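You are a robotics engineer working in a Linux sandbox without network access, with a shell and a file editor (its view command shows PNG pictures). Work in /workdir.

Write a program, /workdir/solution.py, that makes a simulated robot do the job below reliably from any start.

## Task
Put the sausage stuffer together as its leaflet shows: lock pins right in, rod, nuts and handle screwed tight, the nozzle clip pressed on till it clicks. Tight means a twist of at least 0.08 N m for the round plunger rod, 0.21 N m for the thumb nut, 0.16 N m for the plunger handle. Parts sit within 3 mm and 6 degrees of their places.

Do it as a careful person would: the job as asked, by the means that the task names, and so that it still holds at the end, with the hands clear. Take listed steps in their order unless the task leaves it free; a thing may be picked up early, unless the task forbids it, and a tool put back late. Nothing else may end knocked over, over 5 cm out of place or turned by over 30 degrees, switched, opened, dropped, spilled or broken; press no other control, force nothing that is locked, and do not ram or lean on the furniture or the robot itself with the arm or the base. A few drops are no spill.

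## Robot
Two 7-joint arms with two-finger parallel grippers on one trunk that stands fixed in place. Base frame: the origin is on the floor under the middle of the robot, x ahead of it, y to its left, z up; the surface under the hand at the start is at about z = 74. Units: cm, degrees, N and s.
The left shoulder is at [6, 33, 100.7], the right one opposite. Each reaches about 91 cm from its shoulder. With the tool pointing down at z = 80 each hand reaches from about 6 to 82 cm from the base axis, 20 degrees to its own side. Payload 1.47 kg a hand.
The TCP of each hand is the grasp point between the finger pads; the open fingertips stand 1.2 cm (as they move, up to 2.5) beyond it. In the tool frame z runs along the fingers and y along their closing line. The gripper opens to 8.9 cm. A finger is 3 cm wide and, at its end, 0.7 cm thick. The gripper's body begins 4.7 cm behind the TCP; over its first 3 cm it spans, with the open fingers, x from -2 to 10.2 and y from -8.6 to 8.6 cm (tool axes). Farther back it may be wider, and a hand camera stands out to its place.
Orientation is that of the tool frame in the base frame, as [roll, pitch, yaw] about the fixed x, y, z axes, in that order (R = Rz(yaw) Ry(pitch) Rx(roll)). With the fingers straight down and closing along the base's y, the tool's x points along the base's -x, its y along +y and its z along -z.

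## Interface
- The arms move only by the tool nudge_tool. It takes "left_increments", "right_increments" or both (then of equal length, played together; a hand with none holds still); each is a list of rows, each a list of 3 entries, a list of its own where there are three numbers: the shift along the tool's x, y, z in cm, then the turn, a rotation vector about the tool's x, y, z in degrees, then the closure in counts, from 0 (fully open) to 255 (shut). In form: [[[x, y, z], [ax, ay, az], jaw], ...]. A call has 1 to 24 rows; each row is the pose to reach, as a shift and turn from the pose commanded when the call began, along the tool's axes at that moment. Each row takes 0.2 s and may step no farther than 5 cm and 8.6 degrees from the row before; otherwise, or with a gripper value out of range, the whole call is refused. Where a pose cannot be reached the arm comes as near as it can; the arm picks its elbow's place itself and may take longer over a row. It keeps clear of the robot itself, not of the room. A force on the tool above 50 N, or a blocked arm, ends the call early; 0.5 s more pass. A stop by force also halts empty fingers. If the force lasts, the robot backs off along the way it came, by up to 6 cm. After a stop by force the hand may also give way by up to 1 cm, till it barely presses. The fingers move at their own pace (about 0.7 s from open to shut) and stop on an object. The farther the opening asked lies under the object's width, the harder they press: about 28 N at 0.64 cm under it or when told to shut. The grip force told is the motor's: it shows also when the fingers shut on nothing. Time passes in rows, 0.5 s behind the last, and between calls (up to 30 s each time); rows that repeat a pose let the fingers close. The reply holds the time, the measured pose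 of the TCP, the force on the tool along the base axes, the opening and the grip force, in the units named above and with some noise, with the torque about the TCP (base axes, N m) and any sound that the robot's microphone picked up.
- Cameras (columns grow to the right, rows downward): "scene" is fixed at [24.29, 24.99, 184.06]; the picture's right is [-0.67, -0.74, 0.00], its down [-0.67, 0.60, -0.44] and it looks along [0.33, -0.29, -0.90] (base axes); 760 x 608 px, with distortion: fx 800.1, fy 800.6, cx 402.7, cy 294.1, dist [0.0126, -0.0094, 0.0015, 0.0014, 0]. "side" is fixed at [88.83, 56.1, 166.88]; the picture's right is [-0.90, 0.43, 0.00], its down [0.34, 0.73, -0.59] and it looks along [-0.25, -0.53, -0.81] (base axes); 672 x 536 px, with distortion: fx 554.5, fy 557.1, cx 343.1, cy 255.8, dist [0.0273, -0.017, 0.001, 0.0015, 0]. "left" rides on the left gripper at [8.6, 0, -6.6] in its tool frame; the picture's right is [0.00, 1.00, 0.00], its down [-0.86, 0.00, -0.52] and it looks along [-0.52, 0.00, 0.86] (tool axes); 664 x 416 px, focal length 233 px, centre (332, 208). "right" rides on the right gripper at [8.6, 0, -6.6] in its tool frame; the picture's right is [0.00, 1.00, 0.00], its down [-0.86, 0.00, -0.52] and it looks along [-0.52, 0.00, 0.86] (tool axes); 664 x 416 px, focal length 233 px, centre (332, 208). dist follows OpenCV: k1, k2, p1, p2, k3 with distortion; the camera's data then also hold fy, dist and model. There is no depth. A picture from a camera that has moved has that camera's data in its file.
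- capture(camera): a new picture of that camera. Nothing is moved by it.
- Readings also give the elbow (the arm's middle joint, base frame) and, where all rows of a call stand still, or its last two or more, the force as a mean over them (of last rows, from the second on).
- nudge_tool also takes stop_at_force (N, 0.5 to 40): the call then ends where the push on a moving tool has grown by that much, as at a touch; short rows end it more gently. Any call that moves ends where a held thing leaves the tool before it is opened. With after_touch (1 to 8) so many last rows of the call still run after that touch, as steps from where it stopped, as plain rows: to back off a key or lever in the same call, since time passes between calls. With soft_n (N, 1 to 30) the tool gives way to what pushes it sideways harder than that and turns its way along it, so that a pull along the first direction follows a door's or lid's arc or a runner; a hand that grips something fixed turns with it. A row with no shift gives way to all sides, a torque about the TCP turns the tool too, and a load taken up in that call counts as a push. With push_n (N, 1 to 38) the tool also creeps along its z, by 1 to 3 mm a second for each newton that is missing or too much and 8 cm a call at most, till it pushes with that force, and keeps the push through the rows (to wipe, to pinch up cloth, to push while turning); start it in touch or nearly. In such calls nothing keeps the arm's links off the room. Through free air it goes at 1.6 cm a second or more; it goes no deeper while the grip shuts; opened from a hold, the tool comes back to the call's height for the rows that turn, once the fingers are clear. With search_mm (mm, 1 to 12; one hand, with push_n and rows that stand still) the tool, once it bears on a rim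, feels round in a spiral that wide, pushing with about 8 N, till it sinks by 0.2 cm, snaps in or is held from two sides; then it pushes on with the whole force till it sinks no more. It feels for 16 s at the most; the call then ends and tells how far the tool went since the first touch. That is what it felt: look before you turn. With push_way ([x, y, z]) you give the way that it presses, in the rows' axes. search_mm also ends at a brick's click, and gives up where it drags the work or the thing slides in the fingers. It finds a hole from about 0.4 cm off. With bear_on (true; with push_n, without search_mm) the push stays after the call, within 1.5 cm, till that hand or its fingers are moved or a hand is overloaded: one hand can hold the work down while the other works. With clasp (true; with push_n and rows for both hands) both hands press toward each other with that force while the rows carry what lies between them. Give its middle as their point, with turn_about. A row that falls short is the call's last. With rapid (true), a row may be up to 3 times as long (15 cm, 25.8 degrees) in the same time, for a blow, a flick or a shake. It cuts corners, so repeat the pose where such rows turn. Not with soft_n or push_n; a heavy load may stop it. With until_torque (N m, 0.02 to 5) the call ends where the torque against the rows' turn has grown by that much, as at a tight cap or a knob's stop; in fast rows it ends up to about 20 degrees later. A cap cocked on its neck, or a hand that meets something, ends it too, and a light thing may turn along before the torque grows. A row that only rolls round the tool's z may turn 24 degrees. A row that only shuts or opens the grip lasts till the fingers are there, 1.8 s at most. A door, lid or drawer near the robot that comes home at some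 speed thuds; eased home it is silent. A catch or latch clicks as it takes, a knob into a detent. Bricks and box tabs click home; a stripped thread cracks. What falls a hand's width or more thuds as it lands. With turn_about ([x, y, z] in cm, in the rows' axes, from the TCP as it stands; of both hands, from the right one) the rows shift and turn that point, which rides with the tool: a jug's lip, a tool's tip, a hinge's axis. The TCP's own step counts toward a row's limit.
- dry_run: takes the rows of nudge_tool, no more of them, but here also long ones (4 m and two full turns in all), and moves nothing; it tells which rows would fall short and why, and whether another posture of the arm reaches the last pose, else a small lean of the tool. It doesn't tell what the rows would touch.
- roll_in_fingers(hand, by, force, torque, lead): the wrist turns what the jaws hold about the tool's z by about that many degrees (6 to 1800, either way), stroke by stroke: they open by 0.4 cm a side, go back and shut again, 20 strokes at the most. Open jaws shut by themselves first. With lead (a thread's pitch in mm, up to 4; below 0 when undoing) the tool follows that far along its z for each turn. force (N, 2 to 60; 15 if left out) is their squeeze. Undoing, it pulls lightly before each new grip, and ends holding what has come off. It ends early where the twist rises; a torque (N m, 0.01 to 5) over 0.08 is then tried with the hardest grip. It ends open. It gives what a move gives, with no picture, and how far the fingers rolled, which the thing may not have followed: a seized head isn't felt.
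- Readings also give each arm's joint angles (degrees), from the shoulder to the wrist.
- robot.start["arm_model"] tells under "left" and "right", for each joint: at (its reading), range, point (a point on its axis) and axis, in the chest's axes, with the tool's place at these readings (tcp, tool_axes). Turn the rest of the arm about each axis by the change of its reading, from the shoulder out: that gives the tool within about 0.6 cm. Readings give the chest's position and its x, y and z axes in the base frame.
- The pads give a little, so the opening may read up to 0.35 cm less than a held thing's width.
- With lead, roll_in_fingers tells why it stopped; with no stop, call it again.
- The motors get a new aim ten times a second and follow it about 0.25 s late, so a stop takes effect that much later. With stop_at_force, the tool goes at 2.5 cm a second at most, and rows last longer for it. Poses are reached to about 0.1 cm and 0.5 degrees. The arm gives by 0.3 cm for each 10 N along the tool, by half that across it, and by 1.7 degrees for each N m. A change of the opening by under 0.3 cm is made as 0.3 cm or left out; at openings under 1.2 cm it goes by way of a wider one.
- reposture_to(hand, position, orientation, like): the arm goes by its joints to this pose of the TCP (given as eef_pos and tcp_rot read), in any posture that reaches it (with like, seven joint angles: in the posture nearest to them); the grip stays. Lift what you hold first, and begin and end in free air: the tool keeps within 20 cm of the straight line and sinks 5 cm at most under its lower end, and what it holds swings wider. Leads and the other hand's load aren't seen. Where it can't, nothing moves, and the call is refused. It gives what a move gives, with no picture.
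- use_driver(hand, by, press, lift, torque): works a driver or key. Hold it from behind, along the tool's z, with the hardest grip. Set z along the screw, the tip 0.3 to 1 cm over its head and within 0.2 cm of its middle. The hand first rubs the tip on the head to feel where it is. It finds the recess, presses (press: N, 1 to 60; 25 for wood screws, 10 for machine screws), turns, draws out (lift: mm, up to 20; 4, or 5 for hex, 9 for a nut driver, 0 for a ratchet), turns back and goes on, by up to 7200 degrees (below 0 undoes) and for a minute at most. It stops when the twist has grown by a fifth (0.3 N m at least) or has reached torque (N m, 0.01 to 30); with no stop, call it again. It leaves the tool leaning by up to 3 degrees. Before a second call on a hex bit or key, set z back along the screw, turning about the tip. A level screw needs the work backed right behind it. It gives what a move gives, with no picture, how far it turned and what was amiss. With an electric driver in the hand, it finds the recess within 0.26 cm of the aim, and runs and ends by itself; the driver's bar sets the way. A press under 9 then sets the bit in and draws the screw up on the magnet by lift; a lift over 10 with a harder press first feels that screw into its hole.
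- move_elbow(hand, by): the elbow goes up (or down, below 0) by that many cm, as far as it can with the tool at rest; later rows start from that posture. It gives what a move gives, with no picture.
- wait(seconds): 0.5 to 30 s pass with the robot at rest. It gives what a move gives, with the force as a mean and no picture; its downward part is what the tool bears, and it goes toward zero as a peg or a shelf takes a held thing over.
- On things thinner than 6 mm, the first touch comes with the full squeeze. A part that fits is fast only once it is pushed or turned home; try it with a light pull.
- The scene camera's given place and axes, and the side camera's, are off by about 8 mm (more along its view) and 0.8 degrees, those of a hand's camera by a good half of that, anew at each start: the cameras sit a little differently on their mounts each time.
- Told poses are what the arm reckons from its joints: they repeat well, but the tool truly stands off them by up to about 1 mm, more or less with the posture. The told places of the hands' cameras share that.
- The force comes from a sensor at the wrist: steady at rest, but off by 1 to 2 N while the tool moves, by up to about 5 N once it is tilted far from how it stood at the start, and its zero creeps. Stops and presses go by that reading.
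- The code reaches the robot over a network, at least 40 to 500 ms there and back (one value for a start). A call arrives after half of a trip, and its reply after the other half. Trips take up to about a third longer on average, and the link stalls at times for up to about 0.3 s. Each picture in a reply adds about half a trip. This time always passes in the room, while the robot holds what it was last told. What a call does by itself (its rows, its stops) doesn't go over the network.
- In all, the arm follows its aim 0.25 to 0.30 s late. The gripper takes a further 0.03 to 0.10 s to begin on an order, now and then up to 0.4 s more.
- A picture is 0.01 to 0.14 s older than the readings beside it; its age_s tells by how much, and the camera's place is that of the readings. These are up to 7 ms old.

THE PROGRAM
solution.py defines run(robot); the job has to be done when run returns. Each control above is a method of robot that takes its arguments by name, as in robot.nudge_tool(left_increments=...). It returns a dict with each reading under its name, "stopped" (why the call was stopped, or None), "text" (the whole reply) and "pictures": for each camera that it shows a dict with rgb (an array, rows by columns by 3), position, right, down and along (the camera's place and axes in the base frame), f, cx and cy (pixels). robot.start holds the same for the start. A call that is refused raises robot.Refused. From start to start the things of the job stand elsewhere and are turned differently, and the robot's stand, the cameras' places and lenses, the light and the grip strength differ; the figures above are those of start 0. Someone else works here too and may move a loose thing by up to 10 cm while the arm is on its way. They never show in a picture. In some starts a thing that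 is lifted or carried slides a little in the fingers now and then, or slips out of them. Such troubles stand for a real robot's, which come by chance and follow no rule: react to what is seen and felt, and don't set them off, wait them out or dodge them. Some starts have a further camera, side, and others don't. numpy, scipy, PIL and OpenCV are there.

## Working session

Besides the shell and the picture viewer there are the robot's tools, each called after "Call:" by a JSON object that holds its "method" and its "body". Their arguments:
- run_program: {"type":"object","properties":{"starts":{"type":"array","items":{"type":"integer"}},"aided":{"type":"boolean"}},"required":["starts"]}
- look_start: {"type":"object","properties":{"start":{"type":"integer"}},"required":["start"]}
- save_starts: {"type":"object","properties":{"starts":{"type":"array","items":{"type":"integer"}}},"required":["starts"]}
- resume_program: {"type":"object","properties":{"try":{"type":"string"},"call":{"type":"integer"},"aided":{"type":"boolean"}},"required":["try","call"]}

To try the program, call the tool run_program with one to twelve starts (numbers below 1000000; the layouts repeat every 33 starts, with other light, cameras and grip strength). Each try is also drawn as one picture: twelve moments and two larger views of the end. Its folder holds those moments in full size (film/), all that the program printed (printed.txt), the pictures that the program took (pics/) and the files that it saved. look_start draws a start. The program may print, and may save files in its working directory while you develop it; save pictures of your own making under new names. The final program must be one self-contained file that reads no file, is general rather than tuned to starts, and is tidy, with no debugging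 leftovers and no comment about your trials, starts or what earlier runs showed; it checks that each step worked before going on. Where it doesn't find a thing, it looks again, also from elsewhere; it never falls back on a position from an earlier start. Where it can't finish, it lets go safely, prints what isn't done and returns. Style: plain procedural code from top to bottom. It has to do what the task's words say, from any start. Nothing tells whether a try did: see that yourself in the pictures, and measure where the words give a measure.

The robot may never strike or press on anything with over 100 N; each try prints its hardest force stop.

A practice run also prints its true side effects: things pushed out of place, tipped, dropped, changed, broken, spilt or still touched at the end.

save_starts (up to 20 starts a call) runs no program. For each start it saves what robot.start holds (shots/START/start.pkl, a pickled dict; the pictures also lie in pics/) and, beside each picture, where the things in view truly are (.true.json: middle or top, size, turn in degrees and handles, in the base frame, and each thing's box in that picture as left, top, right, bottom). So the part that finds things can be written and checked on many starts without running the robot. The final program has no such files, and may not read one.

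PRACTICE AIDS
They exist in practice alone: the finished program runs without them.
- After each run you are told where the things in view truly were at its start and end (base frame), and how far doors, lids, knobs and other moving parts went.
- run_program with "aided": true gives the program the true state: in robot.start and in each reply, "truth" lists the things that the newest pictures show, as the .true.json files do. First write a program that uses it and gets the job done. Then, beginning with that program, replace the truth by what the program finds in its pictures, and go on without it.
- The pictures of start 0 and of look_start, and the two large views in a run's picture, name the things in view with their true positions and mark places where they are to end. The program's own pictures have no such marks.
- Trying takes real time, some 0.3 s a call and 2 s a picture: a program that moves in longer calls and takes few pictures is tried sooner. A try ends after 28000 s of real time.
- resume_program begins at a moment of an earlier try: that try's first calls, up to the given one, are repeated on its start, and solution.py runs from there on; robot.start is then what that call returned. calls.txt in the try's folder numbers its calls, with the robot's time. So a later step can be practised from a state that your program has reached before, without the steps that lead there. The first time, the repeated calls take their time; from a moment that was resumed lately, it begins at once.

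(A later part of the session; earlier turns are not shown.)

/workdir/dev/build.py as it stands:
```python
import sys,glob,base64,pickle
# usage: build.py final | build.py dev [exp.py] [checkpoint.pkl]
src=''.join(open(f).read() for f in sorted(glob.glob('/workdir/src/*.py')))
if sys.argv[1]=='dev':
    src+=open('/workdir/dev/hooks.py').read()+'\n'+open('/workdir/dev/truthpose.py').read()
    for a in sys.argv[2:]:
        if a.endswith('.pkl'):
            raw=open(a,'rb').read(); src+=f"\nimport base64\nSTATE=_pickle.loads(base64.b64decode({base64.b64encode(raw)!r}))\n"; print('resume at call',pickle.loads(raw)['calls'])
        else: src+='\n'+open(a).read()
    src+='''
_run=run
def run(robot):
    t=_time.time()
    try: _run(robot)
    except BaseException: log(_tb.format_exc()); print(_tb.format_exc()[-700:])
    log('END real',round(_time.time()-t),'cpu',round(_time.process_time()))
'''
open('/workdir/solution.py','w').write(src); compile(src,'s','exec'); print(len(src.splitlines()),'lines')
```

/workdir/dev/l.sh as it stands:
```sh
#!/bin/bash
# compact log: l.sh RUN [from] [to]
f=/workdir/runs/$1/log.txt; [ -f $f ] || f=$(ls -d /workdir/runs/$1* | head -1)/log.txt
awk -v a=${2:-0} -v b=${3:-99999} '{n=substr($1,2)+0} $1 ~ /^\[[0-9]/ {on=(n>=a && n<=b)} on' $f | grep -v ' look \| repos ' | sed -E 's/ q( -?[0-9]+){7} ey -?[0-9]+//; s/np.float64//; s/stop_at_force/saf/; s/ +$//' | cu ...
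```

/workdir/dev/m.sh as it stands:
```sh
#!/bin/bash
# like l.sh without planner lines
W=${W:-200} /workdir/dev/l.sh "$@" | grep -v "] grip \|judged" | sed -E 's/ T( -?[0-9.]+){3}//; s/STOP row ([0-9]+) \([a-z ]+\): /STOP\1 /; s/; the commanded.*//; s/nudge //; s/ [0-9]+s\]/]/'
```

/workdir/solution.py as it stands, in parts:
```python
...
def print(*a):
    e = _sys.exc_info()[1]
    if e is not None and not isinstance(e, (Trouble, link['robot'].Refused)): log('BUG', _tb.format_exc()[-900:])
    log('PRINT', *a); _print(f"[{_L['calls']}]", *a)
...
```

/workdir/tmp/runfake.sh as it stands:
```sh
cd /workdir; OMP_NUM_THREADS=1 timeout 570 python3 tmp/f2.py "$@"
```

```bash
cd /workdir && bash dev/m.sh 045_start48 415 450 | cut -c1-200; echo; bash dev/m.sh 045_start52 286 312 | cut -c1-200
```

```text
[415] refit crossbar 57.02 -26.95 73.99 | -0.0 -0.0 -12.6 moved 0.01 0.03 -0.01 share 1.00
[415] again crossbar 57.02 -26.95 73.99 | -0.0 -0.0 -12.6 share 1.00 [('red crossbar', [57.0, -27.0, 74.7], -103.0, 0, [74.0, 75.4])]
[416] r 1r j111  57.22 -25.81 80.74 | -180.0 -15.1 -102.4 F 0.5 0.3 0.0 w 4.96 0.1
[417] r 8r j111 {'saf': 8} 57.06 -26.86 76.86 | 180.0 -15.1 -102.8 F 1.0 0.6 -0.4 w 4.96 0.1
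[418] r 1r j255  57.06 -26.83 76.88 | 180.0 -15.1 -102.7 F 1.1 0.7 -0.1 w 3.19 28.0
[419] r 4r j255 {'saf': 12} 57.01 -26.82 78.85 | -180.0 -15.0 -102.8 F 0.8 0.2 -2.4 w 3.19 28.1
[420] held crossbar change -0.01 0.01 0.01 -0.00 -0.17 0.06 share 0.95
[425] held crossbar change -0.00 0.01 0.00 -0.00 -0.00 0.01 share 0.94
[425] machine moved 0.03 0.03 0.03 -0.00 -0.00 0.06 share 0.90
[425] top post 1 59.51 9.45 off seat 0.00 0.03 share 0.87
[425] top post 2 61.09 -6.91 off seat 0.00 0.00 share 0.00
[426] r 6r j255 {'saf': 5} 60.27 1.11 100.97 | -179.9 -15.2 95.4 F 0.4 -0.1 -2.7 w 3.19 27.3
[427] held crossbar change 0.00 0.00 0.01 0.00 -0.07 -0.01 share 0.82
[428] r 1r j255 {'saf': 5} 60.26 1.15 100.91 | -179.9 -15.2 95.4 F 0.2 0.2 -2.7 w 3.19 28.1
[428] lined up crossbar err 0.04 -0.01 6.02 0.04 -0.11 -0.16 [('red crossbar', [60.2, 1.2, 98.7], 95.0, 0, [98.0, 99.4])]
[429] r 24r j255 {'saf': 4} 60.28 1.16 99.21 | 180.0 -15.3 95.4 F 0.9 0.0 -1.5 w 3.19 27.8  STOP15 force as was asked
[430] r 2r j255 {'push_n': 8, 'search_mm': 3, 'push_way': [-0.26387304998279887, 4.045396035671219e-11, 0.9645574184530308]} 60.19 1.11 99.20 | 179.2 -15.4 97.3 F 2.8 0.8 5.2
[431] r 2r j255 {'push_n': 8, 'search_mm': 5, 'push_way': [-0.26555611750550984, -0.013460873858157288, 0.9640014280748626]} 60.11 1.61 99.30 | 179.4 -15.0 95.6 F 0.9 -3.0 6.2 T -0.12 0.00 
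[431] PRINT Trouble: the crossbar did not go in.
[431] RECOVER (False,) held ['crossbar'] lost []
[432] r 6r j255 {'saf': 12} 59.98 1.78 101.57 | 179.9 -15.2 95.6 F 0.6 -0.1 -2.6 w 3.19 28.4
[433] r 2r j255 {'saf': 12} 60.11 1.61 102.28 | 179.9 -15.2 95.6 F 0.3 0.2 -2.8 w 3.19 27.8
[435] held crossbar change 0.00 0.00 -0.00 -0.00 -0.02 0.02 share 0.94
[435] machine moved -0.03 -0.02 -0.02 -0.00 -0.00 -0.08 share 0.88
[435] top post 1 59.49 9.44 off seat -0.00 0.05 share 0.84
[435] top post 2 61.05 -6.93 off seat 0.00 -0.00 share 0.00
[436] r 6r j255 {'saf': 5} 60.29 1.20 100.90 | 179.9 -15.2 95.6 F 0.7 0.2 -2.7 w 3.19 28.3
[437] held crossbar change -0.00 -0.00 -0.00 0.00 0.01 0.00 share 0.82
[438] r 1r j255 {'saf': 5} 60.26 1.22 100.91 | 179.9 -15.2 95.6 F 0.8 0.3 -2.8 w 3.19 28.2
[438] lined up crossbar err -0.01 -0.08 6.04 0.05 0.08 0.05 [('red crossbar', [60.3, 1.3, 98.7], 96.0, 0, [98.0, 99.4])]
[439] r 24r j255 {'saf': 4} 60.23 1.14 97.39 | 179.9 -15.2 95.6 F 0.3 0.1 -2.9 w 3.19 28.0
[440] r 19r j255 {'saf': 4} 60.30 1.16 94.90 | -180.0 -15.1 95.6 F 0.3 0.2 -1.8 w 3.19 28.0  STOP19 force as was asked
[440] inserted crossbar -0.04 -0.01 0.03 0.15 -0.02 0.07
[441] r 1r j129  60.32 1.16 94.92 | 179.9 -15.1 95.6 F 0.1 0.0 -0.3 w 4.35 0.0
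[442] r 7r j129  60.37 -0.15 99.72 | 179.9 -15.1 95.6 F 0.8 0.3 -0.2 w 4.35 0.0
[443] machine moved 0.04 -0.00 0.01 0.00 -0.00 0.08 share 0.80
[443] CHECKPOINT nut 1
[445] l 1r j119  34.04 31.01 104.05 | 180.0 -0.1 0.1 F -0.7 0.8 0.1 w 4.77 0.1
[447] refit nut 1 42.02 11.98 73.99 | 0.0 0.0 135.0 moved 0.02 -0.04 -0.00 share 1.00
[447] again nut 1 42.02 11.98 73.99 | 0.0 0.0 135.0 share 1.00 [('thumb nut', [42.0, 12.0, 74.9], 96.0, 0, [74.0, 75.8]), ('thumb nut', [66.1, -24.0, 74.9], -58.0, 0, [74.0, 75.8])]
[448] l 1r j119  42.04 11.96 81.00 | -179.9 0.0 14.8 F -0.7 0.6 0.6 w 4.77 0.0
[449] l 8r j119 {'saf': 8} 42.05 12.00 77.00 | -179.9 -0.1 14.8 F -0.8 0.5 -0.2 w 4.77 0.1
[450] l 1r j255  42.03 11.99 77.00 | -179.9 -0.1 14.8 F -0.7 0.5 0.2 w 2.96 28.3

[286] refit post 1 73.11 34.74 74.82 | -0.0 -0.0 -5.0 moved -0.00 0.02 -0.00 share 0.88
[286] again post 1 73.11 34.74 74.82 | -0.0 -0.0 -5.0 share 1.00 [('square post', [73.1, 34.9, 84.3], -95.0, 0, [74.8, 93.9]), ('square post', [57.1, -1.2, 85.0], -87.0, 0, [75.5, 94.6])]
[287] l 1r j175  72.98 33.48 93.63 | 179.9 15.1 -95.2 F 0.2 -0.4 0.9 w 2.64 0.1
[288] l 8r j175 {'saf': 8} 73.07 34.53 89.77 | 179.9 15.1 -95.1 F 0.2 0.0 1.0 w 2.64 0.1
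[289] l 1r j255  73.07 34.50 89.78 | 179.9 15.1 -95.2 F 0.0 -0.3 1.1 w 1.4 26.7
[290] l 9r j255 {'saf': 12} 73.06 34.53 94.26 | 179.9 15.1 -95.2 F 0.1 0.0 -1.6 w 1.4 26.6
[291] held post 1 change -0.05 0.00 -0.00 -0.04 -0.13 0.08 share 0.93
[293] held post 1 change -0.05 -0.00 -0.00 0.01 -0.99 -0.02 share 0.26
[293] held post 1 change 1.06 0.18 1.77 -4.01 9.63 8.31 share 0.71
[293] PRINT Trouble: the post 1 has slid in the fingers.
[293] RECOVER (False,) held ['post 1'] lost []
[294] l 5r j255 {'saf': 8} 56.27 15.55 97.65 | 178.9 14.9 92.8 F 2.2 -0.1 -2.0 w 0.85 26.9
[296] held post 1 change -0.01 -0.00 -0.00 0.05 -0.02 -0.12 share 0.22
[296] held post 1 change 1.05 0.06 -0.19 -3.40 -3.66 6.90 share 0.72
[296] PRINT Trouble: the post 1 has slid in the fingers.
[296] RECOVER (True,) held ['post 1'] lost []
[297] l 1r j255 {'saf': 12} 56.33 15.47 97.85 | -173.3 24.0 102.4 F 1.7 0.1 -1.8 w 0.96 27.2
[301] held post 1 change 0.00 -0.00 0.00 -0.01 -0.06 -0.03 share 0.20
[301] held post 1 change 0.00 -0.00 -0.18 -0.08 -8.63 0.13 share 0.26
[303] held post 1 change 0.04 -0.00 0.01 -0.01 -0.25 0.01 share 0.19
[303] held post 1 change 0.07 0.00 -0.18 -0.12 -7.55 0.19 share 0.25
[305] held post 1 change 0.04 -0.00 0.01 -0.01 -0.28 0.01 share 0.19
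[305] held post 1 change 0.66 -0.05 0.47 -0.01 -8.36 -1.35 share 0.24
[306] l 3r j255 {'saf': 5} 35.14 -0.46 94.13 | -167.0 19.3 7.1 F 0.0 -0.6 -1.7 w 0.72 27.1  STOP2 force as was asked
[307] l 17r j255 {'saf': 3} 35.11 -0.38 94.05 | -167.0 19.3 7.2 F -0.1 -0.5 -1.7 w 0.72 27.1  STOP3 force as was asked
[308] l 1r j200  35.12 -0.39 94.08 | -167.0 19.3 7.1 F -0.1 -0.7 0.7 w 1.89 0.4
[309] l 7r j200  36.85 -1.27 98.69 | -167.0 19.3 7.1 F -0.3 -0.4 0.8 w 1.89 0.1
[310] refit post 1 35.91 0.57 74.00 | -0.0 -0.0 81.7 moved -0.09 0.57 0.00 share 0.21
[310] again post 1 35.91 0.57 74.00 | -0.0 -0.0 81.7 share 0.21 [('square post', [33.4, -6.3, 74.7], -9.0, 90, [74.0, 75.4]), ('square post', [57.1, -1.2, 85.0], -87.0, 0, [75.5, 94.6])]
[310] LOST post 1 36.00 0.00 74.00 | 0.0 0.0 81.0 [('square post', [33.4, -6.3, 74.7], -9.0, 90, [74.0, 75.4]), ('square post', [57.1, -1.2, 85.0], -87.0, 0, [75.5, 94.6])]
[310] PRINT Trouble: the post 1 did not stay where it was put.
[310] RECOVER (False,) held [] lost ['post 1']
[311] l 1r j201  36.86 -1.28 98.69 | -167.0 19.3 7.1 F -0.4 -0.4 0.8 w 1.89 0.0
[312] l 7r j201  38.53 -2.22 103.19 | -167.0 19.3 7.1 F -0.1 -0.3 0.6 w 1.89 0.1
```

```bash
cd /workdir && for s in 79 70 48 49 50 51 52 53 54 55 56; do echo $s $(grep -c BUG runs/045_start$s/log.txt) $(grep -h "TIGHT" runs/045_start$s/log.txt | awk '{print $4,$5,$6,$7}' | tr '\n' ';') $(grep -h "pressed, short" runs/045_start$s/log.txt | awk '{print $5}' | tr '\n' ' ') $(grep -h "END real" runs/045_start$s/log.txt | cut -d' ' -f3-); done; grep -h calibrated runs/045_*/log.txt | cut -c1-210 | tail -8
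```

```text
79 0 rod True 7 ;nut 1 True 8;nut 2 True 15;handle True 16 ; -0.03 0.04 END real 3441 cpu 264
70 0 rod True 7 ;nut 1 True 13;nut 2 True 16;handle True 16 ; 0.04 -0.05 END real 3724 cpu 318
48 0 rod True 6 ;nut 1 True 16;nut 2 True 10;handle True 15 ; -0.02 0.03 END real 4228 cpu 367
49 0 rod True 6 ;nut 1 True 18;nut 2 True 18;handle True 16 ; -0.01 0.01 END real 3615 cpu 369
50 0 rod True 7 ;nut 1 True 15;nut 2 True 16;handle True 15 ; -0.01 -0.06 END real 3726 cpu 310
51 0 rod True 10 ;nut 1 True 11;nut 2 False 23;nut 2 False 23;nut 2 False 23;nut 2 False 23;nut 2 False 23;nut 2 True 15;handle True 16 ; -0.01 0.03 END real 3939 cpu 326
52 0 rod True 12 ;nut 1 True 16;nut 2 True 13;handle True 17 ; 0.05 0.03 END real 4414 cpu 501
53 0 rod True 9 ;nut 1 True 14;nut 2 True 13;handle True 18 ; -0.0 0.1 END real 3504 cpu 296
54 0 rod True 6 ;nut 1 True 17;nut 2 True 14;handle True 20 ; 0.0 0.01 END real 3272 cpu 254
55 0 rod True 8 ;nut 1 False 23;nut 1 False 23;nut 1 True 15;nut 2 True 16;handle True 16 ; 0.05 0.13 END real 4388 cpu 445
56 0 rod True 9 ;nut 1 True 12;nut 2 True 11;handle True 18 ; 0.06 0.05 END real 3557 cpu 302
[21 42s] calibrated 0.79 8 left 0.03 -0.18 -0.42 -0.19 -0.33 -0.07 drift 0.00 0.00 0.00 right 0.13 -0.44 -0.88 0.22 0.10 -0.17 drift -0.00 -0.00 -0.00 base 66.78 -3.49 74.00 | -0.0 -0.0 1.5
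[34 103s] calibrated 0.81 14 left 0.08 -0.14 -0.40 -0.10 -0.45 0.01 drift 0.01 -0.02 -0.02 right 0.13 -0.42 -0.87 0.29 0.09 -0.18 drift -0.01 0.02 -0.03 base 66.69 -3.51 74.00 | -0.0 -0.0 1.4
[21 45s] calibrated 0.8 8 left 0.24 -0.11 0.57 -0.10 -0.00 0.39 drift 0.00 0.00 0.00 right -0.23 0.05 0.97 0.07 0.48 0.21 drift -0.00 -0.00 0.00 base 69.52 -3.62 74.00 | -0.0 -0.0 6.8
[34 109s] calibrated 0.82 14 left 0.26 -0.13 0.64 -0.24 -0.02 0.38 drift -0.05 0.03 -0.03 right -0.22 0.06 1.02 0.04 0.57 0.25 drift 0.05 -0.03 -0.03 base 69.57 -3.60 74.00 | -0.0 -0.0 6.8
[21 41s] calibrated 0.85 8 left -0.44 -0.33 0.14 0.25 -0.20 -0.39 drift -0.00 -0.00 -0.00 right 0.16 0.15 -0.34 -0.06 -0.18 -0.03 drift 0.00 0.00 0.00 base 66.23 8.06 74.00 | -0.0 0.0 -2.4
[34 103s] calibrated 0.84 14 left -0.44 -0.34 0.22 0.11 -0.20 -0.39 drift -0.03 -0.00 -0.02 right 0.17 0.14 -0.33 -0.13 -0.20 0.01 drift 0.03 0.00 -0.05 base 66.30 8.04 74.00 | -0.0 0.0 -2.5
[21 38s] calibrated 0.73 8 left -0.23 0.04 -0.79 -0.18 -0.10 0.05 drift 0.00 -0.00 0.00 right -0.17 -0.01 0.26 -0.12 -0.49 0.26 drift -0.00 0.00 -0.00 base 71.47 9.46 74.00 | -0.0 0.0 -174.9
[34 99s] calibrated 0.79 14 left -0.24 0.04 -0.77 -0.13 -0.01 0.12 drift -0.00 -0.03 0.04 right -0.18 0.02 0.31 -0.14 -0.41 0.25 drift 0.00 0.03 -0.07 base 71.45 9.50 74.00 | 0.0 -0.0 5.0
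```

```bash
cd /workdir && cat src/00_head.py src/65_survey.py src/66_locate.py
```

```text
"""Assemble the sausage stuffer in the order of its leaflet.

Every part is described by a few boxes and tubes. The hand cameras find the parts by
fitting these shapes to the edges in their pictures, and the same shapes keep the
hands and arms clear of things. Units: cm, degrees, N. Poses are 4 x 4 matrices.
"""
import contextlib
import functools
import itertools

import cv2
import numpy as np
from scipy.spatial.transform import Rotation

HANDS = ("left", "right")
OTHER = {"left": "right", "right": "left"}
X, Y, Z = np.eye(3)


# ---------------------------------------------------------------- looking round

def look_from(hand, tools):
    """Take a picture from the first of these poses that the hand can get to. Returns a list of it, or an empty one."""
    solids = np.vstack([obstacles(), arm_solids(OTHER[hand])])
    for tool in tools:
        if spare_reach(hand, tool) > 1.5 and hand_gap(solids, tool, WIDEST) > 3 and best_posture(hand, tool, solids)[1] < 6:
            travel(hand, tool)
            return [look(hand)]
    return []


def bench_views(hand, offset):
    """Pictures of a hand's half of the bench."""
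    make_way_for(hand)
    if hand not in held:
        set_jaws(hand, WIDEST)
    views = []
    side = np.sign(SHOULDERS[hand][1])
    for x, y, tilt, yaw in ((39, 12, 0, 0), (56, 13, 15, 5), (57, 30, 15, 20), (39, 29, 0, 25)):
        views += look_from(hand, (shift(x - back + offset[0], side * (y + offset[1]), 102 + up) @ turn(z=-side * yaw) @ turn(y=-tilt) @ DOWN
                                  for back, up in ((0, 0), (0, 4), (4, 8), (10, 8))))
    return views


def close_views(hand, point):
    """Pictures of a place from several sides."""
    make_way_for(hand)
    ahead, views = heading(point - SHOULDERS[hand]), []
    for bearing, roll, slants in ((ahead, 0, range(30, 70, 5)), (ahead, 180, range(-10, 40, 5)), (ahead * 2.5, 0, range(55, 80, 5))):
        views += look_from(hand, (viewpoint(point, distance, way, slant, roll) for way in (bearing, 0) for slant in slants for distance in (21, 25)))
    return views


def on_bench(view, grid):
    """The pixels of a grid of points, and which of these the picture shows."""
    seen = apply(inverse(camera_of(view)), grid)
    pixels = pixels_of(view, seen)
    shown = (seen[..., 2] > 1) & (pixels > 0).all(-1) & (pixels < view["shades"].shape[1::-1]).all(-1)
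    shown[shown] = ~hidden(view["robot"], camera_of(view)[:3, 3], grid[shown], margin=-0.3)
    return pixels, shown


def find_wall(view):
    """The wall stands where the bench's wood ends on the right, and no nearer than the elbow is now."""
    ys = np.arange(-42, -70, -0.2)
    pixels, shown = on_bench(view, np.stack(np.meshgrid(np.arange(30, 60), ys, BENCH), axis=-1)[:, :, 0])
    shades = sample(view["shades"], pixels)
    warmth = np.ma.median(np.ma.array(shades[..., 1:].sum(2) / (shades[..., 0] + 12), mask=~shown), axis=1)
    edge = ys[3 + (warmth[:-6] - warmth[6:]).argmax()]
    set_wall(0)
    set_wall(min(edge, wall_room("right", arms["right"]["joints"])[0]))


# ---------------------------------------------------------------- finding the things

CELL = 4.0
IN_CELL = np.array([(x, y, 0) for x, y in itertools.product(np.arange(-1.75, 2, 0.5), repeat=2)])
RAISED = {"gasket": 1.2, "seal": 1.2, "nozzle": 1.0, "post": 0.8, "rod": 0.8}      # by their rails, cradle and rack
LYING, LEANING, PROPPED = (0.6, 0.6, 0.05, 0, 0, 6), (0.6, 0.6, 0.5, 8, 8, 6), (0.6, 0.6, 0.8, 4, 4, 10)
WELL_SEEN = 0.55
OFFSETS = ((0, 0), (5, -7), (-4, 7))      # of the cameras, for the first look over the bench and for further ones
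LARGEST_FIRST = ("base", "post 1", "post 2", "rod", "barrel", "piston", "nozzle", "gasket", "seal", "crossbar", "handle", "clip",
                 "pin 1", "pin 2", "nut 1", "nut 2")


def edge_maps(view):
    """For eight outward directions and each colour, how clearly the picture shows such an edge near every other pixel."""
    if "maps" not in view:
        planes = cv2.GaussianBlur(np.dstack([view["shades"], view["colours"]]), (0, 0), 0.7)
        down, right = np.gradient(planes, axis=(0, 1))
        maps = []
        for cosine, sine in about_z(np.arange(0, 360, 45))[:, :2, 0].astype(np.float32):
            out, along = cosine * right + sine * down, cosine * down[..., :3] - sine * right[..., :3]
            clear = np.maximum(np.linalg.norm(out[..., :3], axis=2) - 0.7 * np.linalg.norm(along, axis=2), 0) / (planes[..., 0] + 12)
            tint = 0.3 + 0.9 * np.clip(-3 * out[..., 3:], -0.2, 0.8)
            tint[..., STEEL] = 0.7
            maps.append(cv2.GaussianBlur(cv2.dilate(tint * (clear / (clear + 0.04))[..., None], np.ones((3, 3))), (0, 0), 1.3)[::2, ::2])
        view["maps"] = (np.array(maps) - 0.6 * cv2.GaussianBlur(np.mean(maps, axis=0), (0, 0), 4)).astype(np.float16)
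    return view["maps"]


def map_index(view, points):
    pixels = pixels_of(view, apply(inverse(camera_of(view)), points))[..., ::-1]
    return np.moveaxis(np.clip(pixels / 2 + 0.5, 0, np.array(edge_maps(view).shape[1:3]) - 1).astype(int), -1, 0)


def unexplained(view):
    """The same view with the leaflets' drawings and the edges of known things left out of its maps."""
    rows, columns = 2 * np.indices(edge_maps(view).shape[1:3])
    rays = np.c_[(np.c_[columns.ravel(), rows.ravel()] - view["centre"]) / view["f"], np.ones(rows.size)]
    boards = solids_of(name for name in places if kind_of(name) == "leaflet")
    known = hidden(boards, camera_of(view)[:3, 3], apply(camera_of(view), 150 * rays)).reshape(rows.shape).astype(np.uint8)
    for name, pose in places.items():
        edge = outline(view, shape_of(name), pose, solids_of(other for other in places if other != name))
        known[tuple(map_index(view, apply(pose, edge["points"])))] = 1
    return dict(view, maps=edge_maps(view) * (cv2.dilate(known, np.ones((5, 5))) == 0)[..., None])


def views_of(point, views, others, count):
    """The nearest views that show a point."""
    showing = [view for view in views if on_bench(view, point[None])[1][0] and not hidden(others, camera_of(view)[:3, 3], point[None])[0]]
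    return sorted(showing, key=lambda view: np.linalg.norm(camera_of(view)[:3, 3] - point))[:count]


def support(model, pose, views):
    """How well the pictures bear out a pose, for each small shift of it within its cell."""
    total, count = np.zeros(len(IN_CELL)), 12
    for view in views:
        edge = outline(view, model, pose, model["solids"][:0], thin=1 + len(model["edges"]) // 160)
        rows, columns = map_index(view, apply(pose, edge["points"]) + IN_CELL[:, None])
        total += edge_maps(view)[np.round(heading(edge["normals"].T) / 45).astype(int) % 8, rows, columns, edge["colour"]].sum(1, dtype=float)
        count += len(edge["points"])
    return total / count


def turned(name, rests):
    """These rests in all headings that look different."""
    kind, poses = kind_of(name), []
    size = np.linalg.norm(part_skin(kind)[:, :3] - middle_of(name), axis=1).max()
    for rest in rests:
        twins = [rest @ twin @ inverse(rest) for twin in SYMMETRIES.get(kind, ()) if kind != "base"]
        period = min([heading(twin[:, 0]) % 360 for twin in twins[1:] if twin[2, 2] > 0.999], default=360)
        count = 1 if period < 20 else int(period * np.clip(size / 90, 1 / 22, 1 / 9)) + 1
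        poses += [turn(z=period * step / count) @ rest for step in range(count)]
    return poses


def taken_up(name, pose):
    """Whether another thing is known to be where this one would lie."""
    others = solids_of(other for other in places if other != name)
    offsets = [apply(inverse(places[other]) @ pose, middle_of(name)) for other in places if kind_of(other) == "leaflet" and other != name]
    return any(x > 0 and abs(y) < 23 for x, y, _ in offsets) or np.mean(distances(others, apply(pose, part_skin(kind_of(name))[:, :3])).min(0, initial=9) < 0.15) > 0.35


def looks_of(name, pose):
    """Upright steel mirrors the bench, but a post or rod that has fallen mirrors the ceiling and looks grey."""
    model = shape_of(name)
    fallen = kind_of(name) in LONG and abs(pose[2, 2]) < 0.99
    return dict(model, edges=np.insert(model["edges"][:, :13], 13, GREY, axis=1)) if fallen else model


def sweep(name, poses, views, xs=(24, 95), ys=(-60, 54)):
    """The likeliest places of a thing that lies in one of these poses, the best first."""
    model, others, found = looks_of(name, poses[0]), solids_of(other for other in places if other != name), []
    colour = np.bincount(model["edges"][:, 13].astype(int), np.where(model["edges"][:, 13] == STEEL, 0.01, 1)).argmax()
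    for x, y in itertools.product(np.arange(*xs, CELL), np.arange(max(ys[0], ROOM["wall"] + 3), ys[1], CELL)):
        point = apply(shift(x, y) @ poses[0], middle_of(name))
        near = views_of(point + Z, views, others, 3)
        if near and (len(poses) < 5 or np.mean([edge_maps(view)[(..., *map_index(view, point + 1.7 * IN_CELL), colour)].max() for view in near]) > 0.3):
            for pose in poses:
                scores = support(model, shift(x, y) @ pose, near)
                found.append((scores.max(), shift(*IN_CELL[scores.argmax()] + (x, y, 0)) @ pose))
    best = []
    for _, pose in sorted(found, key=lambda pair: -pair[0]):
        if len(best) < 8 + len(poses) // 60 and all(apart(other, pose) > 1.5 for other in best) and not taken_up(name, pose):
            best.append(pose)
    return best


def judged(name, pose, views, spread=LYING):
    """Fit a thing to the nearest pictures. Returns its pose and how well they show it."""
    middle, others = apply(pose, middle_of(name)), solids_of(other for other in places if other != name)
    near_seat = name in STEPS and np.linalg.norm(middle - apply(seat_of(name), middle_of(name))) < 2
    near = views_of(middle + Z, views, others[:0] if near_seat else others, 5)
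    pose, share = fit_pose(shape_of(name), pose, near, others, spread, shift(*middle), 2)
    if kind_of(name) in LONG and len(near) < 3 <= len(views):
        share *= 0.55 + 0.15 * len(near)
    if looks_of(name, pose) is not shape_of(name):
        share = min(share, 1.6 * fit_pose(looks_of(name, pose), pose, near, others, np.zeros(6), pose)[1])
    return pose, 0.0 if taken_up(name, pose) and not (near_seat and entered(name, pose)) else share


def belief(name, pose, share):
    """A lost part is more likely near where it was than far from there."""
    return share - (0.12 * ramp(np.linalg.norm(pose[:2, 3] - lost[name][:2, 3]), 15, 50) if share and name in lost else 0)


def best_judged(name, poses, views, spread=LYING):
    return max((judged(name, pose, views, spread) for pose in poses), key=lambda result: belief(name, *result), default=(None, 0.0))


def rolled_right(name, pose, views):
    """A post that has fallen may be turned any way, which only the holes for its pin give away. If they are hidden, it is as it was."""
    strip = np.stack(np.meshgrid(0.7, np.linspace(-0.25, 0.25, 7), np.linspace(0.7, 3.5, 29)), axis=-1)[:, 0]
    others, votes = solids_of(other for other in places if other != name), 0.0
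    for sign, side in ((1, pose), (-1, pose @ turn(z=90)), (1, pose @ turn(z=180)), (-1, pose @ turn(z=270))):
        hole = apply(side, (0.9, 0, 2.1))
        facing = [view for view in views if unit(camera_of(view)[:3, 3] - hole) @ side[:3, 0] > 0.6]
        shades = [sample(view["shades"], on_bench(view, apply(side, strip))[0])[..., 0] for view in views_of(hole, facing, others, 3)]
        votes += sign * sum(np.clip(0.7 - shade[:, 10:19].min() / np.median(shade), -0.2, 0.2) for shade in shades)
        votes += sign * 0.04 * abs(side[:3, 0] @ lost[name][:3, 0])
    return pose if votes > 0 else pose @ turn(z=90)


def guesses(name, views):
    """Poses in which a part may be, and how freely to fit them: stuck in its socket, as in the kit, lying otherwise, on something, propped up."""
    rests, kind = rests_of(name), kind_of(name)
    seats = [seat_of(name) @ shift(z=up) @ turn(z=angle) for up in (0, 0.7) for angle in range(0, 180, 20 if kind == "handle" else 180)]
    usual = [shift(z=RAISED[kind]) @ resting(name, np.eye(4))] if kind in RAISED else [rests.pop(0)]
    if kind == "post" and np.linalg.norm((lost[name] - seat_of(name))[:2, 3]) < 3:
        leans = [np.eye(4)] + [turn(z=angle) @ turn(y=5) @ turn(z=-angle) for angle in range(0, 360, 60)]
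        yield [seat_of(name) @ shift(z=up) @ lean for up in (0, 1.1, 2.2, 3.3) for lean in leans], LEANING
    views = [unexplained(view) for view in views] if kind in LONG else views
    yield sweep(name, turned(name, usual), views), LYING
    if rests:
        yield sweep(name, turned(name, rests), views) + seats, LYING
    yield sweep(name, turned(name, [shift(z=1.4) @ rest for rest in rests_of(name)]), views) + seats, LEANING
    if kind in LONG:
        x, y = lost[name][:2, 3]
        tilts = [turn(z=137.5 * count) @ turn(y=np.degrees(np.arccos(1 - count / 500))) for count in range(6, 670)]
        poses = sweep(name, [shift(z=0.5) @ resting(name, tilt) for tilt in tilts], views, (x - 14, x + 15), (y - 14, y + 15))
        yield [pose @ shift(z=along) @ turn(z=angle) for pose in poses for along in (-0.4, 0.9) for angle in (0, 45)], PROPPED


def find(name, views, wanted):
    """Search for a part, which the pictures have to show as well as is wanted."""
    pose, share = None, 0.0
    for poses, spread in guesses(name, views):
        other, better = best_judged(name, poses, views, spread)
        if belief(name, other, better) > belief(name, pose, share) + (0.02 if spread == LYING else 0.08):
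            pose, share = other, better
        if share > 0.72:
            break
    if share > wanted:
        if name == "base":
            pose = min((pose @ twin for twin in TWO_WAYS), key=lambda twin: apart(twin, places[name]))
            places.update({part: pose @ SEATS[part] for part in fitted})
        places[name] = rolled_right(name, pose, views) if kind_of(name) == "post" else pose
        del lost[name]


def look_again(name, view, spread=ON_BENCH):
    """Where a close picture shows a part, which may have been moved, and how well. The rack is fitted as a whole, as its parts hide each other."""
    racked = [part for part in IN_RACK if {part, "rack"} <= set(places) and distances(solids_of(["rack"]), [apply(places[part], Z)]).min() < 0]
    if name in racked and refit_group(["rack"] + racked, view, (0.3, 0.3, 0.05, 0, 0, 1.5)) > 0.45:
        return refit(name, [view], (0.08, 0.08, 0.02, 0, 0, 3))[0], 1.0
    pose, share = refit(name, [view], spread)
    if share < 0.72 and spread == ON_BENCH:
        x, y, _ = apply(places[name], middle_of(name))
        nearby = sweep(name, turned(name, [shift(-x, -y) @ places[name]]), [view], (x - 12, x + 13), (y - 12, y + 13))
        other, better = best_judged(name, [pose] + nearby, [view])
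        if better > max(share + 0.15, WELL_SEEN):
            return other, better
    return pose, share


def take_stock(views, wanted=WELL_SEEN):
    """Check each loose part against the pictures, and search for those that are not where they were."""
    for name in loose_parts():
        pose, share = judged(name, places[name], views)
        if share > WELL_SEEN:
            places[name] = pose
        elif 0 < share < 0.4:
            note_lost(name, places[name])
    for name in LARGEST_FIRST:
        if name in lost:
            find(name, views, wanted)


def find_lost():
    """Look over the whole bench and then closely where a part was last, and again from elsewhere, till all are found."""
    for offset, wanted in zip(OFFSETS, (0.68, 0.62, WELL_SEEN)):
        places.update({"missing " + name: shift(*last[:2, 3], BENCH + 1.5 + 2 * middle_of(name)[2]) for name, last in lost.items()})
        views = bench_views("left", offset) + bench_views("right", offset)
        for point in [np.r_[last[:2, 3], BENCH + 2] for last in lost.values() if any(offset)]:
            views += close_views("left", point) + close_views("right", point)
        for name in lost:
            del places["missing " + name]
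        take_stock(views, wanted)
        if not lost:
            return
    raise Trouble("the " + " and the ".join(lost) + " cannot be found")


def find_base(views):
    """The base is the first thing to be found, as it tells how the cameras sit on the hands."""
    for pose in sweep("base", turned("base", rests_of("base")), views)[:3]:
        places["base"] = pose
        mounts.update({hand: MOUNT for hand in HANDS})
        calibrate(views)
        pose, share = best_judged("base", [places["base"] @ twin for twin in TWO_WAYS], views)
        if share > WELL_SEEN:
            places["base"] = pose
            return True
    places.clear()
    return False


def find_fixtures(views):
    """The leaflets, and the rack with what stands in it."""
    for name in ("leaflet 1", "leaflet 2"):
        poses = [resting(name, turn(z=yaw)) for yaw in range(-18, 19, 3)]
        pose, share = best_judged(name, sweep(name, poses, views, (68, 98), (-40, 84)), views)
        places.update({name: pose} if share > 0.45 else {})
    pose, share = best_judged("full_rack", sweep("full_rack", turned("full_rack", rests_of("full_rack")), views), views)
    if share > 0.45:
        places.update({name: pose @ stand for name, stand in IN_RACK.items()}, rack=pose)


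def survey():
    """Find everything on the bench."""
    views = []
    for offset in OFFSETS:
        places.clear()
        places["unknown"] = shift(z=BENCH)
        views += bench_views("left", offset) + bench_views("right", offset)
        del places["unknown"]
        if find_base(views):
            break
    else:
        raise Trouble("the base cannot be found")
    find_fixtures(views)
    lost.update({name: shift(*MEETING_PLACE) for name in SEATS if name not in places})
    take_stock(views)
    if lost:
        find_lost()
    gasket, seal = places["gasket"][:3, 3], places["seal"][:3, 3]
    places["rails"] = shift(*(0.53 * gasket + 0.47 * seal)[:2], BENCH) @ turn(z=heading(gasket - seal) - 90)
    places["cradle"] = shift(*places["nozzle"][:2, 3], BENCH) @ turn(z=heading(places["nozzle"][:3, 0]))
    for hand in ("right", "left"):
        views += close_views(hand, apply(places["base"], (-1, 0, 4)))
    calibrate(views, 0.1)
    for kind in ("post", "pin", "nut"):
        places[kind + " 2"], places[kind + " 1"] = sorted((places[kind + " 1"], places[kind + " 2"]), key=lambda pose: pose[1, 3])
```

```bash
cd /workdir && cat src/10_geom.py; head -68 src/20_parts.py
```

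```text
# ---------------------------------------------------------------- poses

def shift(x=0.0, y=0.0, z=0.0):
    pose = np.eye(4)
    pose[:3, 3] = x, y, z
    return pose


def turn(x=0.0, y=0.0, z=0.0):
    """The pose that turns by a rotation vector."""
    pose = np.eye(4)
    angle = np.sqrt(x * x + y * y + z * z)
    if angle > 1e-9:
        cross = np.array([[0, -z, y], [z, 0, -x], [-y, x, 0]]) / angle
        angle = np.radians(angle)
        pose[:3, :3] += np.sin(angle) * cross + (1 - np.cos(angle)) * cross @ cross
    return pose


def inverse(pose):
    back = np.eye(4)
    back[:3, :3] = pose[:3, :3].T
    back[:3, 3] = -pose[:3, :3].T @ pose[:3, 3]
    return back


def apply(pose, points):
    return np.asarray(points, float) @ pose[:3, :3].T + pose[:3, 3]


def stepped(pose, step):
    """A pose after a shift and a turn, six numbers along its own axes."""
    return pose @ shift(*step[:3]) @ turn(*step[3:])


def step_between(start, end):
    change = inverse(start) @ end
    return np.r_[change[:3, 3], Rotation.from_matrix(change[:3, :3]).as_rotvec(degrees=True)]


def apart(one, two):
    """How far two poses differ; twelve degrees count as one centimetre."""
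    return np.linalg.norm(step_between(one, two) / (1, 1, 1, 12, 12, 12))


def unit(vectors):
    vectors = np.asarray(vectors, float)
    return vectors / (np.linalg.norm(vectors, axis=-1, keepdims=True) + 1e-12)


def aimed(place, z, x):
    """The pose at a place whose z axis is given and whose x axis is as near to x as can be."""
    pose = shift(*place)
    y = unit(np.cross(z, x))
    pose[:3, :3] = np.c_[np.cross(y, unit(z)), y, unit(z)]
    return pose


def heading(vector):
    return np.degrees(np.arctan2(vector[1], vector[0]))


def levelled(pose, height):
    return shift(*pose[:2, 3], height) @ turn(z=heading(pose[:3, 0]))


def wrapped(angle, period=360.0):
    return (angle + period / 2) % period - period / 2


def ramp(values, zero, one):
    return np.clip((values - zero) / (one - zero), 0, 1)


def angle_between(one, two):
    return np.degrees(np.arccos(np.clip(unit(one) @ unit(two), -1, 1)))


# ---------------------------------------------------------------- shapes
# A shape holds points on its edges and the solids it is made of. An edge point is a row of
# place, tangent, the normals of its two faces, the radius of its rounding, and its colour.
# A solid is a row of its inverse pose, half sizes, outer radius and bore radius.

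STEEL, RED, YELLOW, BLUE, BLACK, WHITE, GREY = range(7)
EDGE_STEP = 0.3


def edge_rows(place, tangent, first, second, radius, colour):
    rows = np.zeros((len(place), 14))
    rows[:, 0:3], rows[:, 3:6], rows[:, 6:9], rows[:, 9:12] = place, tangent, first, second
    rows[:, 12], rows[:, 13] = radius, colour
    return rows


def straight_edge(start, end, first, second, radius, colour):
    start, end = np.array(start, float), np.array(end, float)
    count = max(2, int(np.linalg.norm(end - start) / EDGE_STEP))
    share = (np.arange(count)[:, None] + 0.5) / count
    radius = np.interp(share[:, 0], (0, 1), np.broadcast_to(radius, 2))
    return edge_rows(start + share * (end - start), unit(end - start), first, second, radius, colour)


def round_edge(radius, height, first, second, colour):
    """A circle about z between two faces whose normals rise from the outward direction by these angles."""
    count = max(14, int(2 * np.pi * radius / EDGE_STEP))
    angle = np.arange(count) * 2 * np.pi / count
    out = np.c_[np.cos(angle), np.sin(angle), np.zeros(count)]
    normals = [np.cos(rise) * out + np.sin(rise) * Z for rise in np.radians([first, second])]
    return edge_rows(radius * out + height * Z, np.cross(Z, out), *normals, 0, colour)


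def shape(edges, middle=None, half=None, radius=99.0, bore=0.0):
    solids = np.zeros((0, 17))
    if half is not None:
        solids = np.r_[shift(*-np.array(middle, float))[:3].ravel(), half, radius, bore][None]
    return {"edges": np.vstack(edges) if edges else np.zeros((0, 14)), "solids": solids}


def box(xs, ys, zs, colour=None, bevel=0.0):
    """A box between these limits. Without a colour it only takes up room."""
    limits = np.sort(np.array([xs, ys, zs], float))
    middle, half = limits.mean(1), np.diff(limits)[:, 0] / 2
    edges = []
    for along, one, two in itertools.product(range(3) if colour is not None else (), (-1, 1), (-1, 1)):
        axes = np.roll(np.eye(3), -along, 0) * [[1], [one], [two]]
        corner, reach = middle + (axes[1] + axes[2]) * (half - bevel), axes[0] * (half - bevel)
        edges.append(straight_edge(corner - reach, corner + reach, axes[1], axes[2], bevel, colour))
    return shape(edges, middle, half - 0.3 * bevel)


def tube(radius, low, high, colour=None, bore=0.0, top=None, chamfer=0.0):
    """A cylinder about z; with top, a cone that ends at that radius."""
    top, neck = radius if top is None else top, high - chamfer
    edges = []
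    if colour is not None:
        edges = [round_edge(radius, low, 0, -90, colour), round_edge(top, neck, 0, 45 if chamfer else 90, colour),
                 straight_edge(low * Z, neck * Z, 0, 0, (radius, top), colour), straight_edge(neck * Z, low * Z, 0, 0, (top, radius), colour)]
        edges += [round_edge(top - chamfer, high, 45, 90, colour)] if chamfer else []
        edges += [round_edge(bore, low, 180, -90, colour), round_edge(bore, high, 180, 90, colour)] if bore else []
    least = min(radius, top)
    body = shape(edges, (low + neck) / 2 * Z, (least, least, (neck - low) / 2), least, bore)
    return joined(body, tube(top - chamfer, neck - chamfer, high, bore=bore)) if chamfer else body


def hexagon(flats, low, high, colour):
    """A six-sided prism about z with two corners on the y axis."""
    edges = []
    for angle in range(0, 360, 60):
        spin, side = turn(z=angle), flats / 2 / np.sqrt(3)
        face, next_face = spin[:3, 0], turn(z=angle + 60)[:3, 0]
        a, b, c, d = apply(spin, [(flats / 2, y, z) for z in (low, high) for y in (-side, side)])
        edges += [straight_edge(a, b, face, (0, 0, -1), 0, colour), straight_edge(c, d, face, (0, 0, 1), 0, colour),
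                  straight_edge(b, d, face, next_face, 0, colour)]
    return shape(edges, (0, 0, (low + high) / 2), (flats / 2, flats / 2, (high - low) / 2), flats / 2)


def spot(radius, height=0.0, face=1):
    """The rim of a hole or a round mark on a face that looks along face * z."""
    return shape([round_edge(radius, height, 90 * face, 90 * face, STEEL)])


def patch(xs, ys, height):
    """The rim of a square hole or a label on a face that looks along z."""
    corners = [(xs[i], ys[j], height) for i, j in ((0, 0), (1, 0), (1, 1), (0, 1))]
    return shape([straight_edge(corners[k - 1], corners[k], (0, 0, 1), (0, 0, 1), 0, STEEL) for k in range(4)])


def moved_solids(solids, pose):
    solids = solids.copy()
    solids[:, :12] = (solids[:, :12].reshape(-1, 3, 4) @ inverse(pose)).reshape(-1, 12)
    return solids


def moved(model, pose):
    edges = model["edges"].copy()
    edges[:, :12] = (edges[:, :12].reshape(-1, 4, 3) @ pose[:3, :3].T).reshape(-1, 12)
    edges[:, :3] += pose[:3, 3]
    return {"edges": edges, "solids": moved_solids(model["solids"], pose)}


def joined(*models):
    return {key: np.vstack([model[key] for model in models]) for key in ("edges", "solids")}


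def into_solids(solids, points):
    frames = solids[:, :12].reshape(-1, 3, 4)
    return frames[:, :, :3] @ np.asarray(points, float).T + frames[:, :, 3:]


def distances(solids, points):
    """How far each solid is from each point; below zero where the point is inside."""
    local = into_solids(solids, points)
    radial = np.hypot(local[:, 0], local[:, 1])
    x, y, z = (np.abs(local) - solids[:, 12:15, None]).transpose(1, 0, 2)
    is_tube, bore = solids[:, 15, None] < 99, np.where(solids[:, 16, None] > 0, solids[:, 16, None], -99)
    x, y = np.where(is_tube, np.maximum(radial - solids[:, 15, None], bore - radial), x), np.where(is_tube, -99, y)
    return np.sqrt(np.maximum(x, 0) ** 2 + np.maximum(y, 0) ** 2 + np.maximum(z, 0) ** 2) + np.minimum(np.maximum(np.maximum(x, y), z), 0)


def gap(solids, balls):
    """The least room, up to 4 cm, between the solids and balls given as rows of centre and radius."""
    middle = balls[:, :3].mean(0)
    size = (np.linalg.norm(balls[:, :3] - middle, axis=1) + balls[:, 3]).max()
    near = solids[distances(solids, [middle])[:, 0] < size + 4]
    return (distances(near, balls[:, :3]) - balls[:, 3]).min(initial=4.0)


def hidden(solids, eye, points, margin=0.04, beyond=1.0):
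    """Which sight lines from the eye to the points pass through a solid."""
    if not len(solids) or not len(points):
        return np.zeros(len(points), bool)
    start = into_solids(solids, [eye])
    way = into_solids(solids, points) - start + 1e-9
    half = solids[:, 12:15, None] - margin
    one, two = (-half - start) / way, (half - start) / way
    enter = np.maximum(np.minimum(one, two).max(1), 0)
    leave = np.minimum(np.maximum(one, two).min(1), beyond)
    flat = way[:, 0] ** 2 + way[:, 1] ** 2
    middle = -(start[:, 0] * way[:, 0] + start[:, 1] * way[:, 1]) / flat
    miss = start[:, 0] ** 2 + start[:, 1] ** 2 - middle ** 2 * flat
    outer = np.sqrt(np.maximum((solids[:, 15, None] - margin) ** 2 - miss, 0) / flat)
    inner = np.sqrt(np.maximum((solids[:, 16, None] + margin) ** 2 - miss, 0) / flat)
    enter, leave = np.maximum(enter, middle - outer), np.minimum(leave, middle + outer)
    in_bore = (solids[:, 16, None] > 0) & (enter > middle - inner) & (leave < middle + inner)
    return ((enter < leave) & ~in_bore).any(0)


# ---------------------------------------------------------------- the kit
# Each part's axes lie as the base's do once it is fitted: z up, x away from the nozzle.

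BENCH = 74.0
FORWARD, BACKWARD = turn(y=90), turn(y=-90)
SIDES = (1, -1)


def both_sides(model):
    return joined(model, moved(model, turn(z=180)))


def base_shape():
    pieces = [box((-6.6, 6.6), (-10.8, 10.8), (0.24, 1.5), RED, 0.55), box((-6.6, 6.6), (-10.8, 10.8), (0, 1.0)),
              tube(4.7, 1.5, 6.0, RED), tube(4.0, 6.0, 7.4, STEEL, chamfer=0.21), spot(1.07, 7.4),
              patch((-6.1, -4.46), (-9.12, -4.08), 1.5), box((-5.0, -4.0), (-2.39, 2.39), (1.5, 5.7), RED),
              moved(spot(0.86, 5.0), shift(z=3.8) @ BACKWARD)]
    socket = joined(box((-1.2, 1.2), (-1.2, 1.2), (1.5, 4.8), RED), patch((-0.73, 0.73), (-0.73, 0.73), 4.8),
                    moved(spot(0.31, 1.2), shift(z=3.6) @ BACKWARD))
    for side in SIDES:
        pieces += [moved(socket, shift(y=8.2 * side)), box((-6.0, -5.52), (1.25 * side, 2.39 * side), (1.5, 5.7), RED),
                   box((-5.52, -5.0), (1.9 * side, 2.39 * side), (1.5, 5.7), RED)]
    return joined(*pieces)


def leaflet_shape():
    """A leaning board on a flat foot. Only its lower edges stand out from what is behind it."""
    board = moved(box((0, 0.3), (-21.5, 21.5), (0, 30.7), WHITE), shift(z=0.2) @ turn(y=31))
    return joined(dict(board, edges=board["edges"][board["edges"][:, 2] < 7]), box((0, 18), (-21.5, 21.5), (0, 0.3)), box((9, 18), (-20, 20), (0, 13)))


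def handle_shape():
    """A bar on a hub and two feet. The edges where these meet are black on black, and so are left out."""
    model = joined(box((-1.02, 1.02), (-4.75, 4.75), (1.42, 3.14), BLACK, 0.4), tube(1.08, 0, 1.42, BLACK), spot(0.31, 0, -1),
                   both_sides(box((-1.0, 1.0), (2.87, 4.75), (0, 1.42), BLACK, 0.48)))
    edges = model["edges"]
    return dict(model, edges=edges[(abs(edges[:, 2] - 1.42) > 0.55) | (abs(edges[:, 5]) > 0.5)])


def rack_shape():
    cup = joined(box((-1.37, 1.37), (-1.37, 1.37), (0.8, 4.0), STEEL), patch((-0.84, 0.84), (-0.84, 0.84), 4.0))
    return joined(box((-3.44, 3.44), (-7.45, 7.45), (0, 0.8), STEEL), *(moved(cup, shift(y=y)) for y in (-5, 0, 5)))


SHAPES = {
    "base": base_shape(),
    "gasket": tube(4.72, 0, 0.58, YELLOW, bore=4.09),
    "piston": joined(tube(3.96, 0.05, 0.98, WHITE), tube(3.25, 0.98, 2.0, WHITE, chamfer=0.17), tube(1.2, 2.0, 3.37, WHITE),
                     tube(0.25, 3.37, 4.55, STEEL)),
    "seal": tube(4.0, 0, 0.78, BLUE, bore=3.33),
    "rod": joined(tube(0.7, 0, 11.4, STEEL), tube(0.25, 11.4, 12.7, STEEL)),
    "barrel": tube(4.35, 0, 10.0, STEEL, bore=4.07),
    "post": joined(box((-0.7, 0.7), (-0.7, 0.7), (0, 16.45), STEEL), tube(0.4, 16.45, 19.05, STEEL, chamfer=0.1),
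                   both_sides(moved(spot(0.3, 0.7), shift(z=2.1) @ BACKWARD))),
    "pin": moved(joined(hexagon(1.63, 0, 2.0, YELLOW), tube(0.2, 2.0, 5.0, STEEL)), FORWARD),
    "crossbar": joined(box((-1.6, 1.6), (-9.8, 9.8), (0, 1.38), RED, 0.06), spot(0.8, 1.38),
                       both_sides(moved(spot(0.5, 1.38), shift(y=8.2)))),
    "nut": joined(tube(1.47, 0.55, 1.77, BLACK), tube(0.94, 0, 0.55, BLACK), spot(0.41, 1.77), spot(0.41, 0, -1)),
    "handle": handle_shape(),
    "nozzle": moved(joined(tube(1.8, 0, 0.42, WHITE), tube(1.18, 0.42, 9.22, WHITE, top=0.835), spot(0.65, 9.22)), BACKWARD),
    "clip": joined(box((-0.69, 0.69), (-2.95, 2.95), (0, 1.38), BLACK, 0.14), both_sides(box((-0.66, 0.66), (2.49, 2.95), (-1.39, 0), BLACK))),
    "rack": rack_shape(),
    "leaflet": leaflet_shape(),
    "unknown": joined(box((28, 100), (-54, 54), (0, 22)), box((74, 100), (-35, 35), (0, 32))),
    "missing": tube(14, -30, 0),
    "rails": both_sides(box((1.3, 2.1), (-11.0, 11.0), (0, 1.2))),
```

```bash
cd /workdir && cp -r src src_ctx13 && python3 dev/build.py final && python3 - <<'EOF'
import ast,re,collections
s=open('/workdir/solution.py').read()
t=ast.parse(s)
names=[n.name for n in t.body if isinstance(n,(ast.FunctionDef,ast.ClassDef))]+[x.id for n in t.body if isinstance(n,ast.Assign) for tg in n.targets for x in ast.walk(tg) if isinstance(x,ast.Name) and isinstance(x.ctx,ast.Store)]
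print('unused',[n for n in names if len(re.findall(r'\b'+n+r'\b',s))<2])
print('dups',[n for n,c in collections.Counter(names).items() if c>1])
print(max(map(len,s.splitlines())), re.findall(r'open\(|truth|pickle|debug|TODO',s))
EOF
time bash tmp/runfake.sh 14 21 2>&1 | tail
```

```text
2438 lines
unused ['run']
dups []
168 ['open(', 'open(', 'open(']
14 cpu69 pin1:l0 vpin pin2:l0 vpin vnut |56,7| rod:l9 >0 barrel:r6 pin1:l3 pin2:r4 >1 clip:l4
21 cpu85 pin2:l0 vpin vgas vcro |56,0| barrel:r6 pin1:l6 pin2:l6 clip:l4
real	1m31.278s
user	2m33.667s
sys	0m1.684s
```

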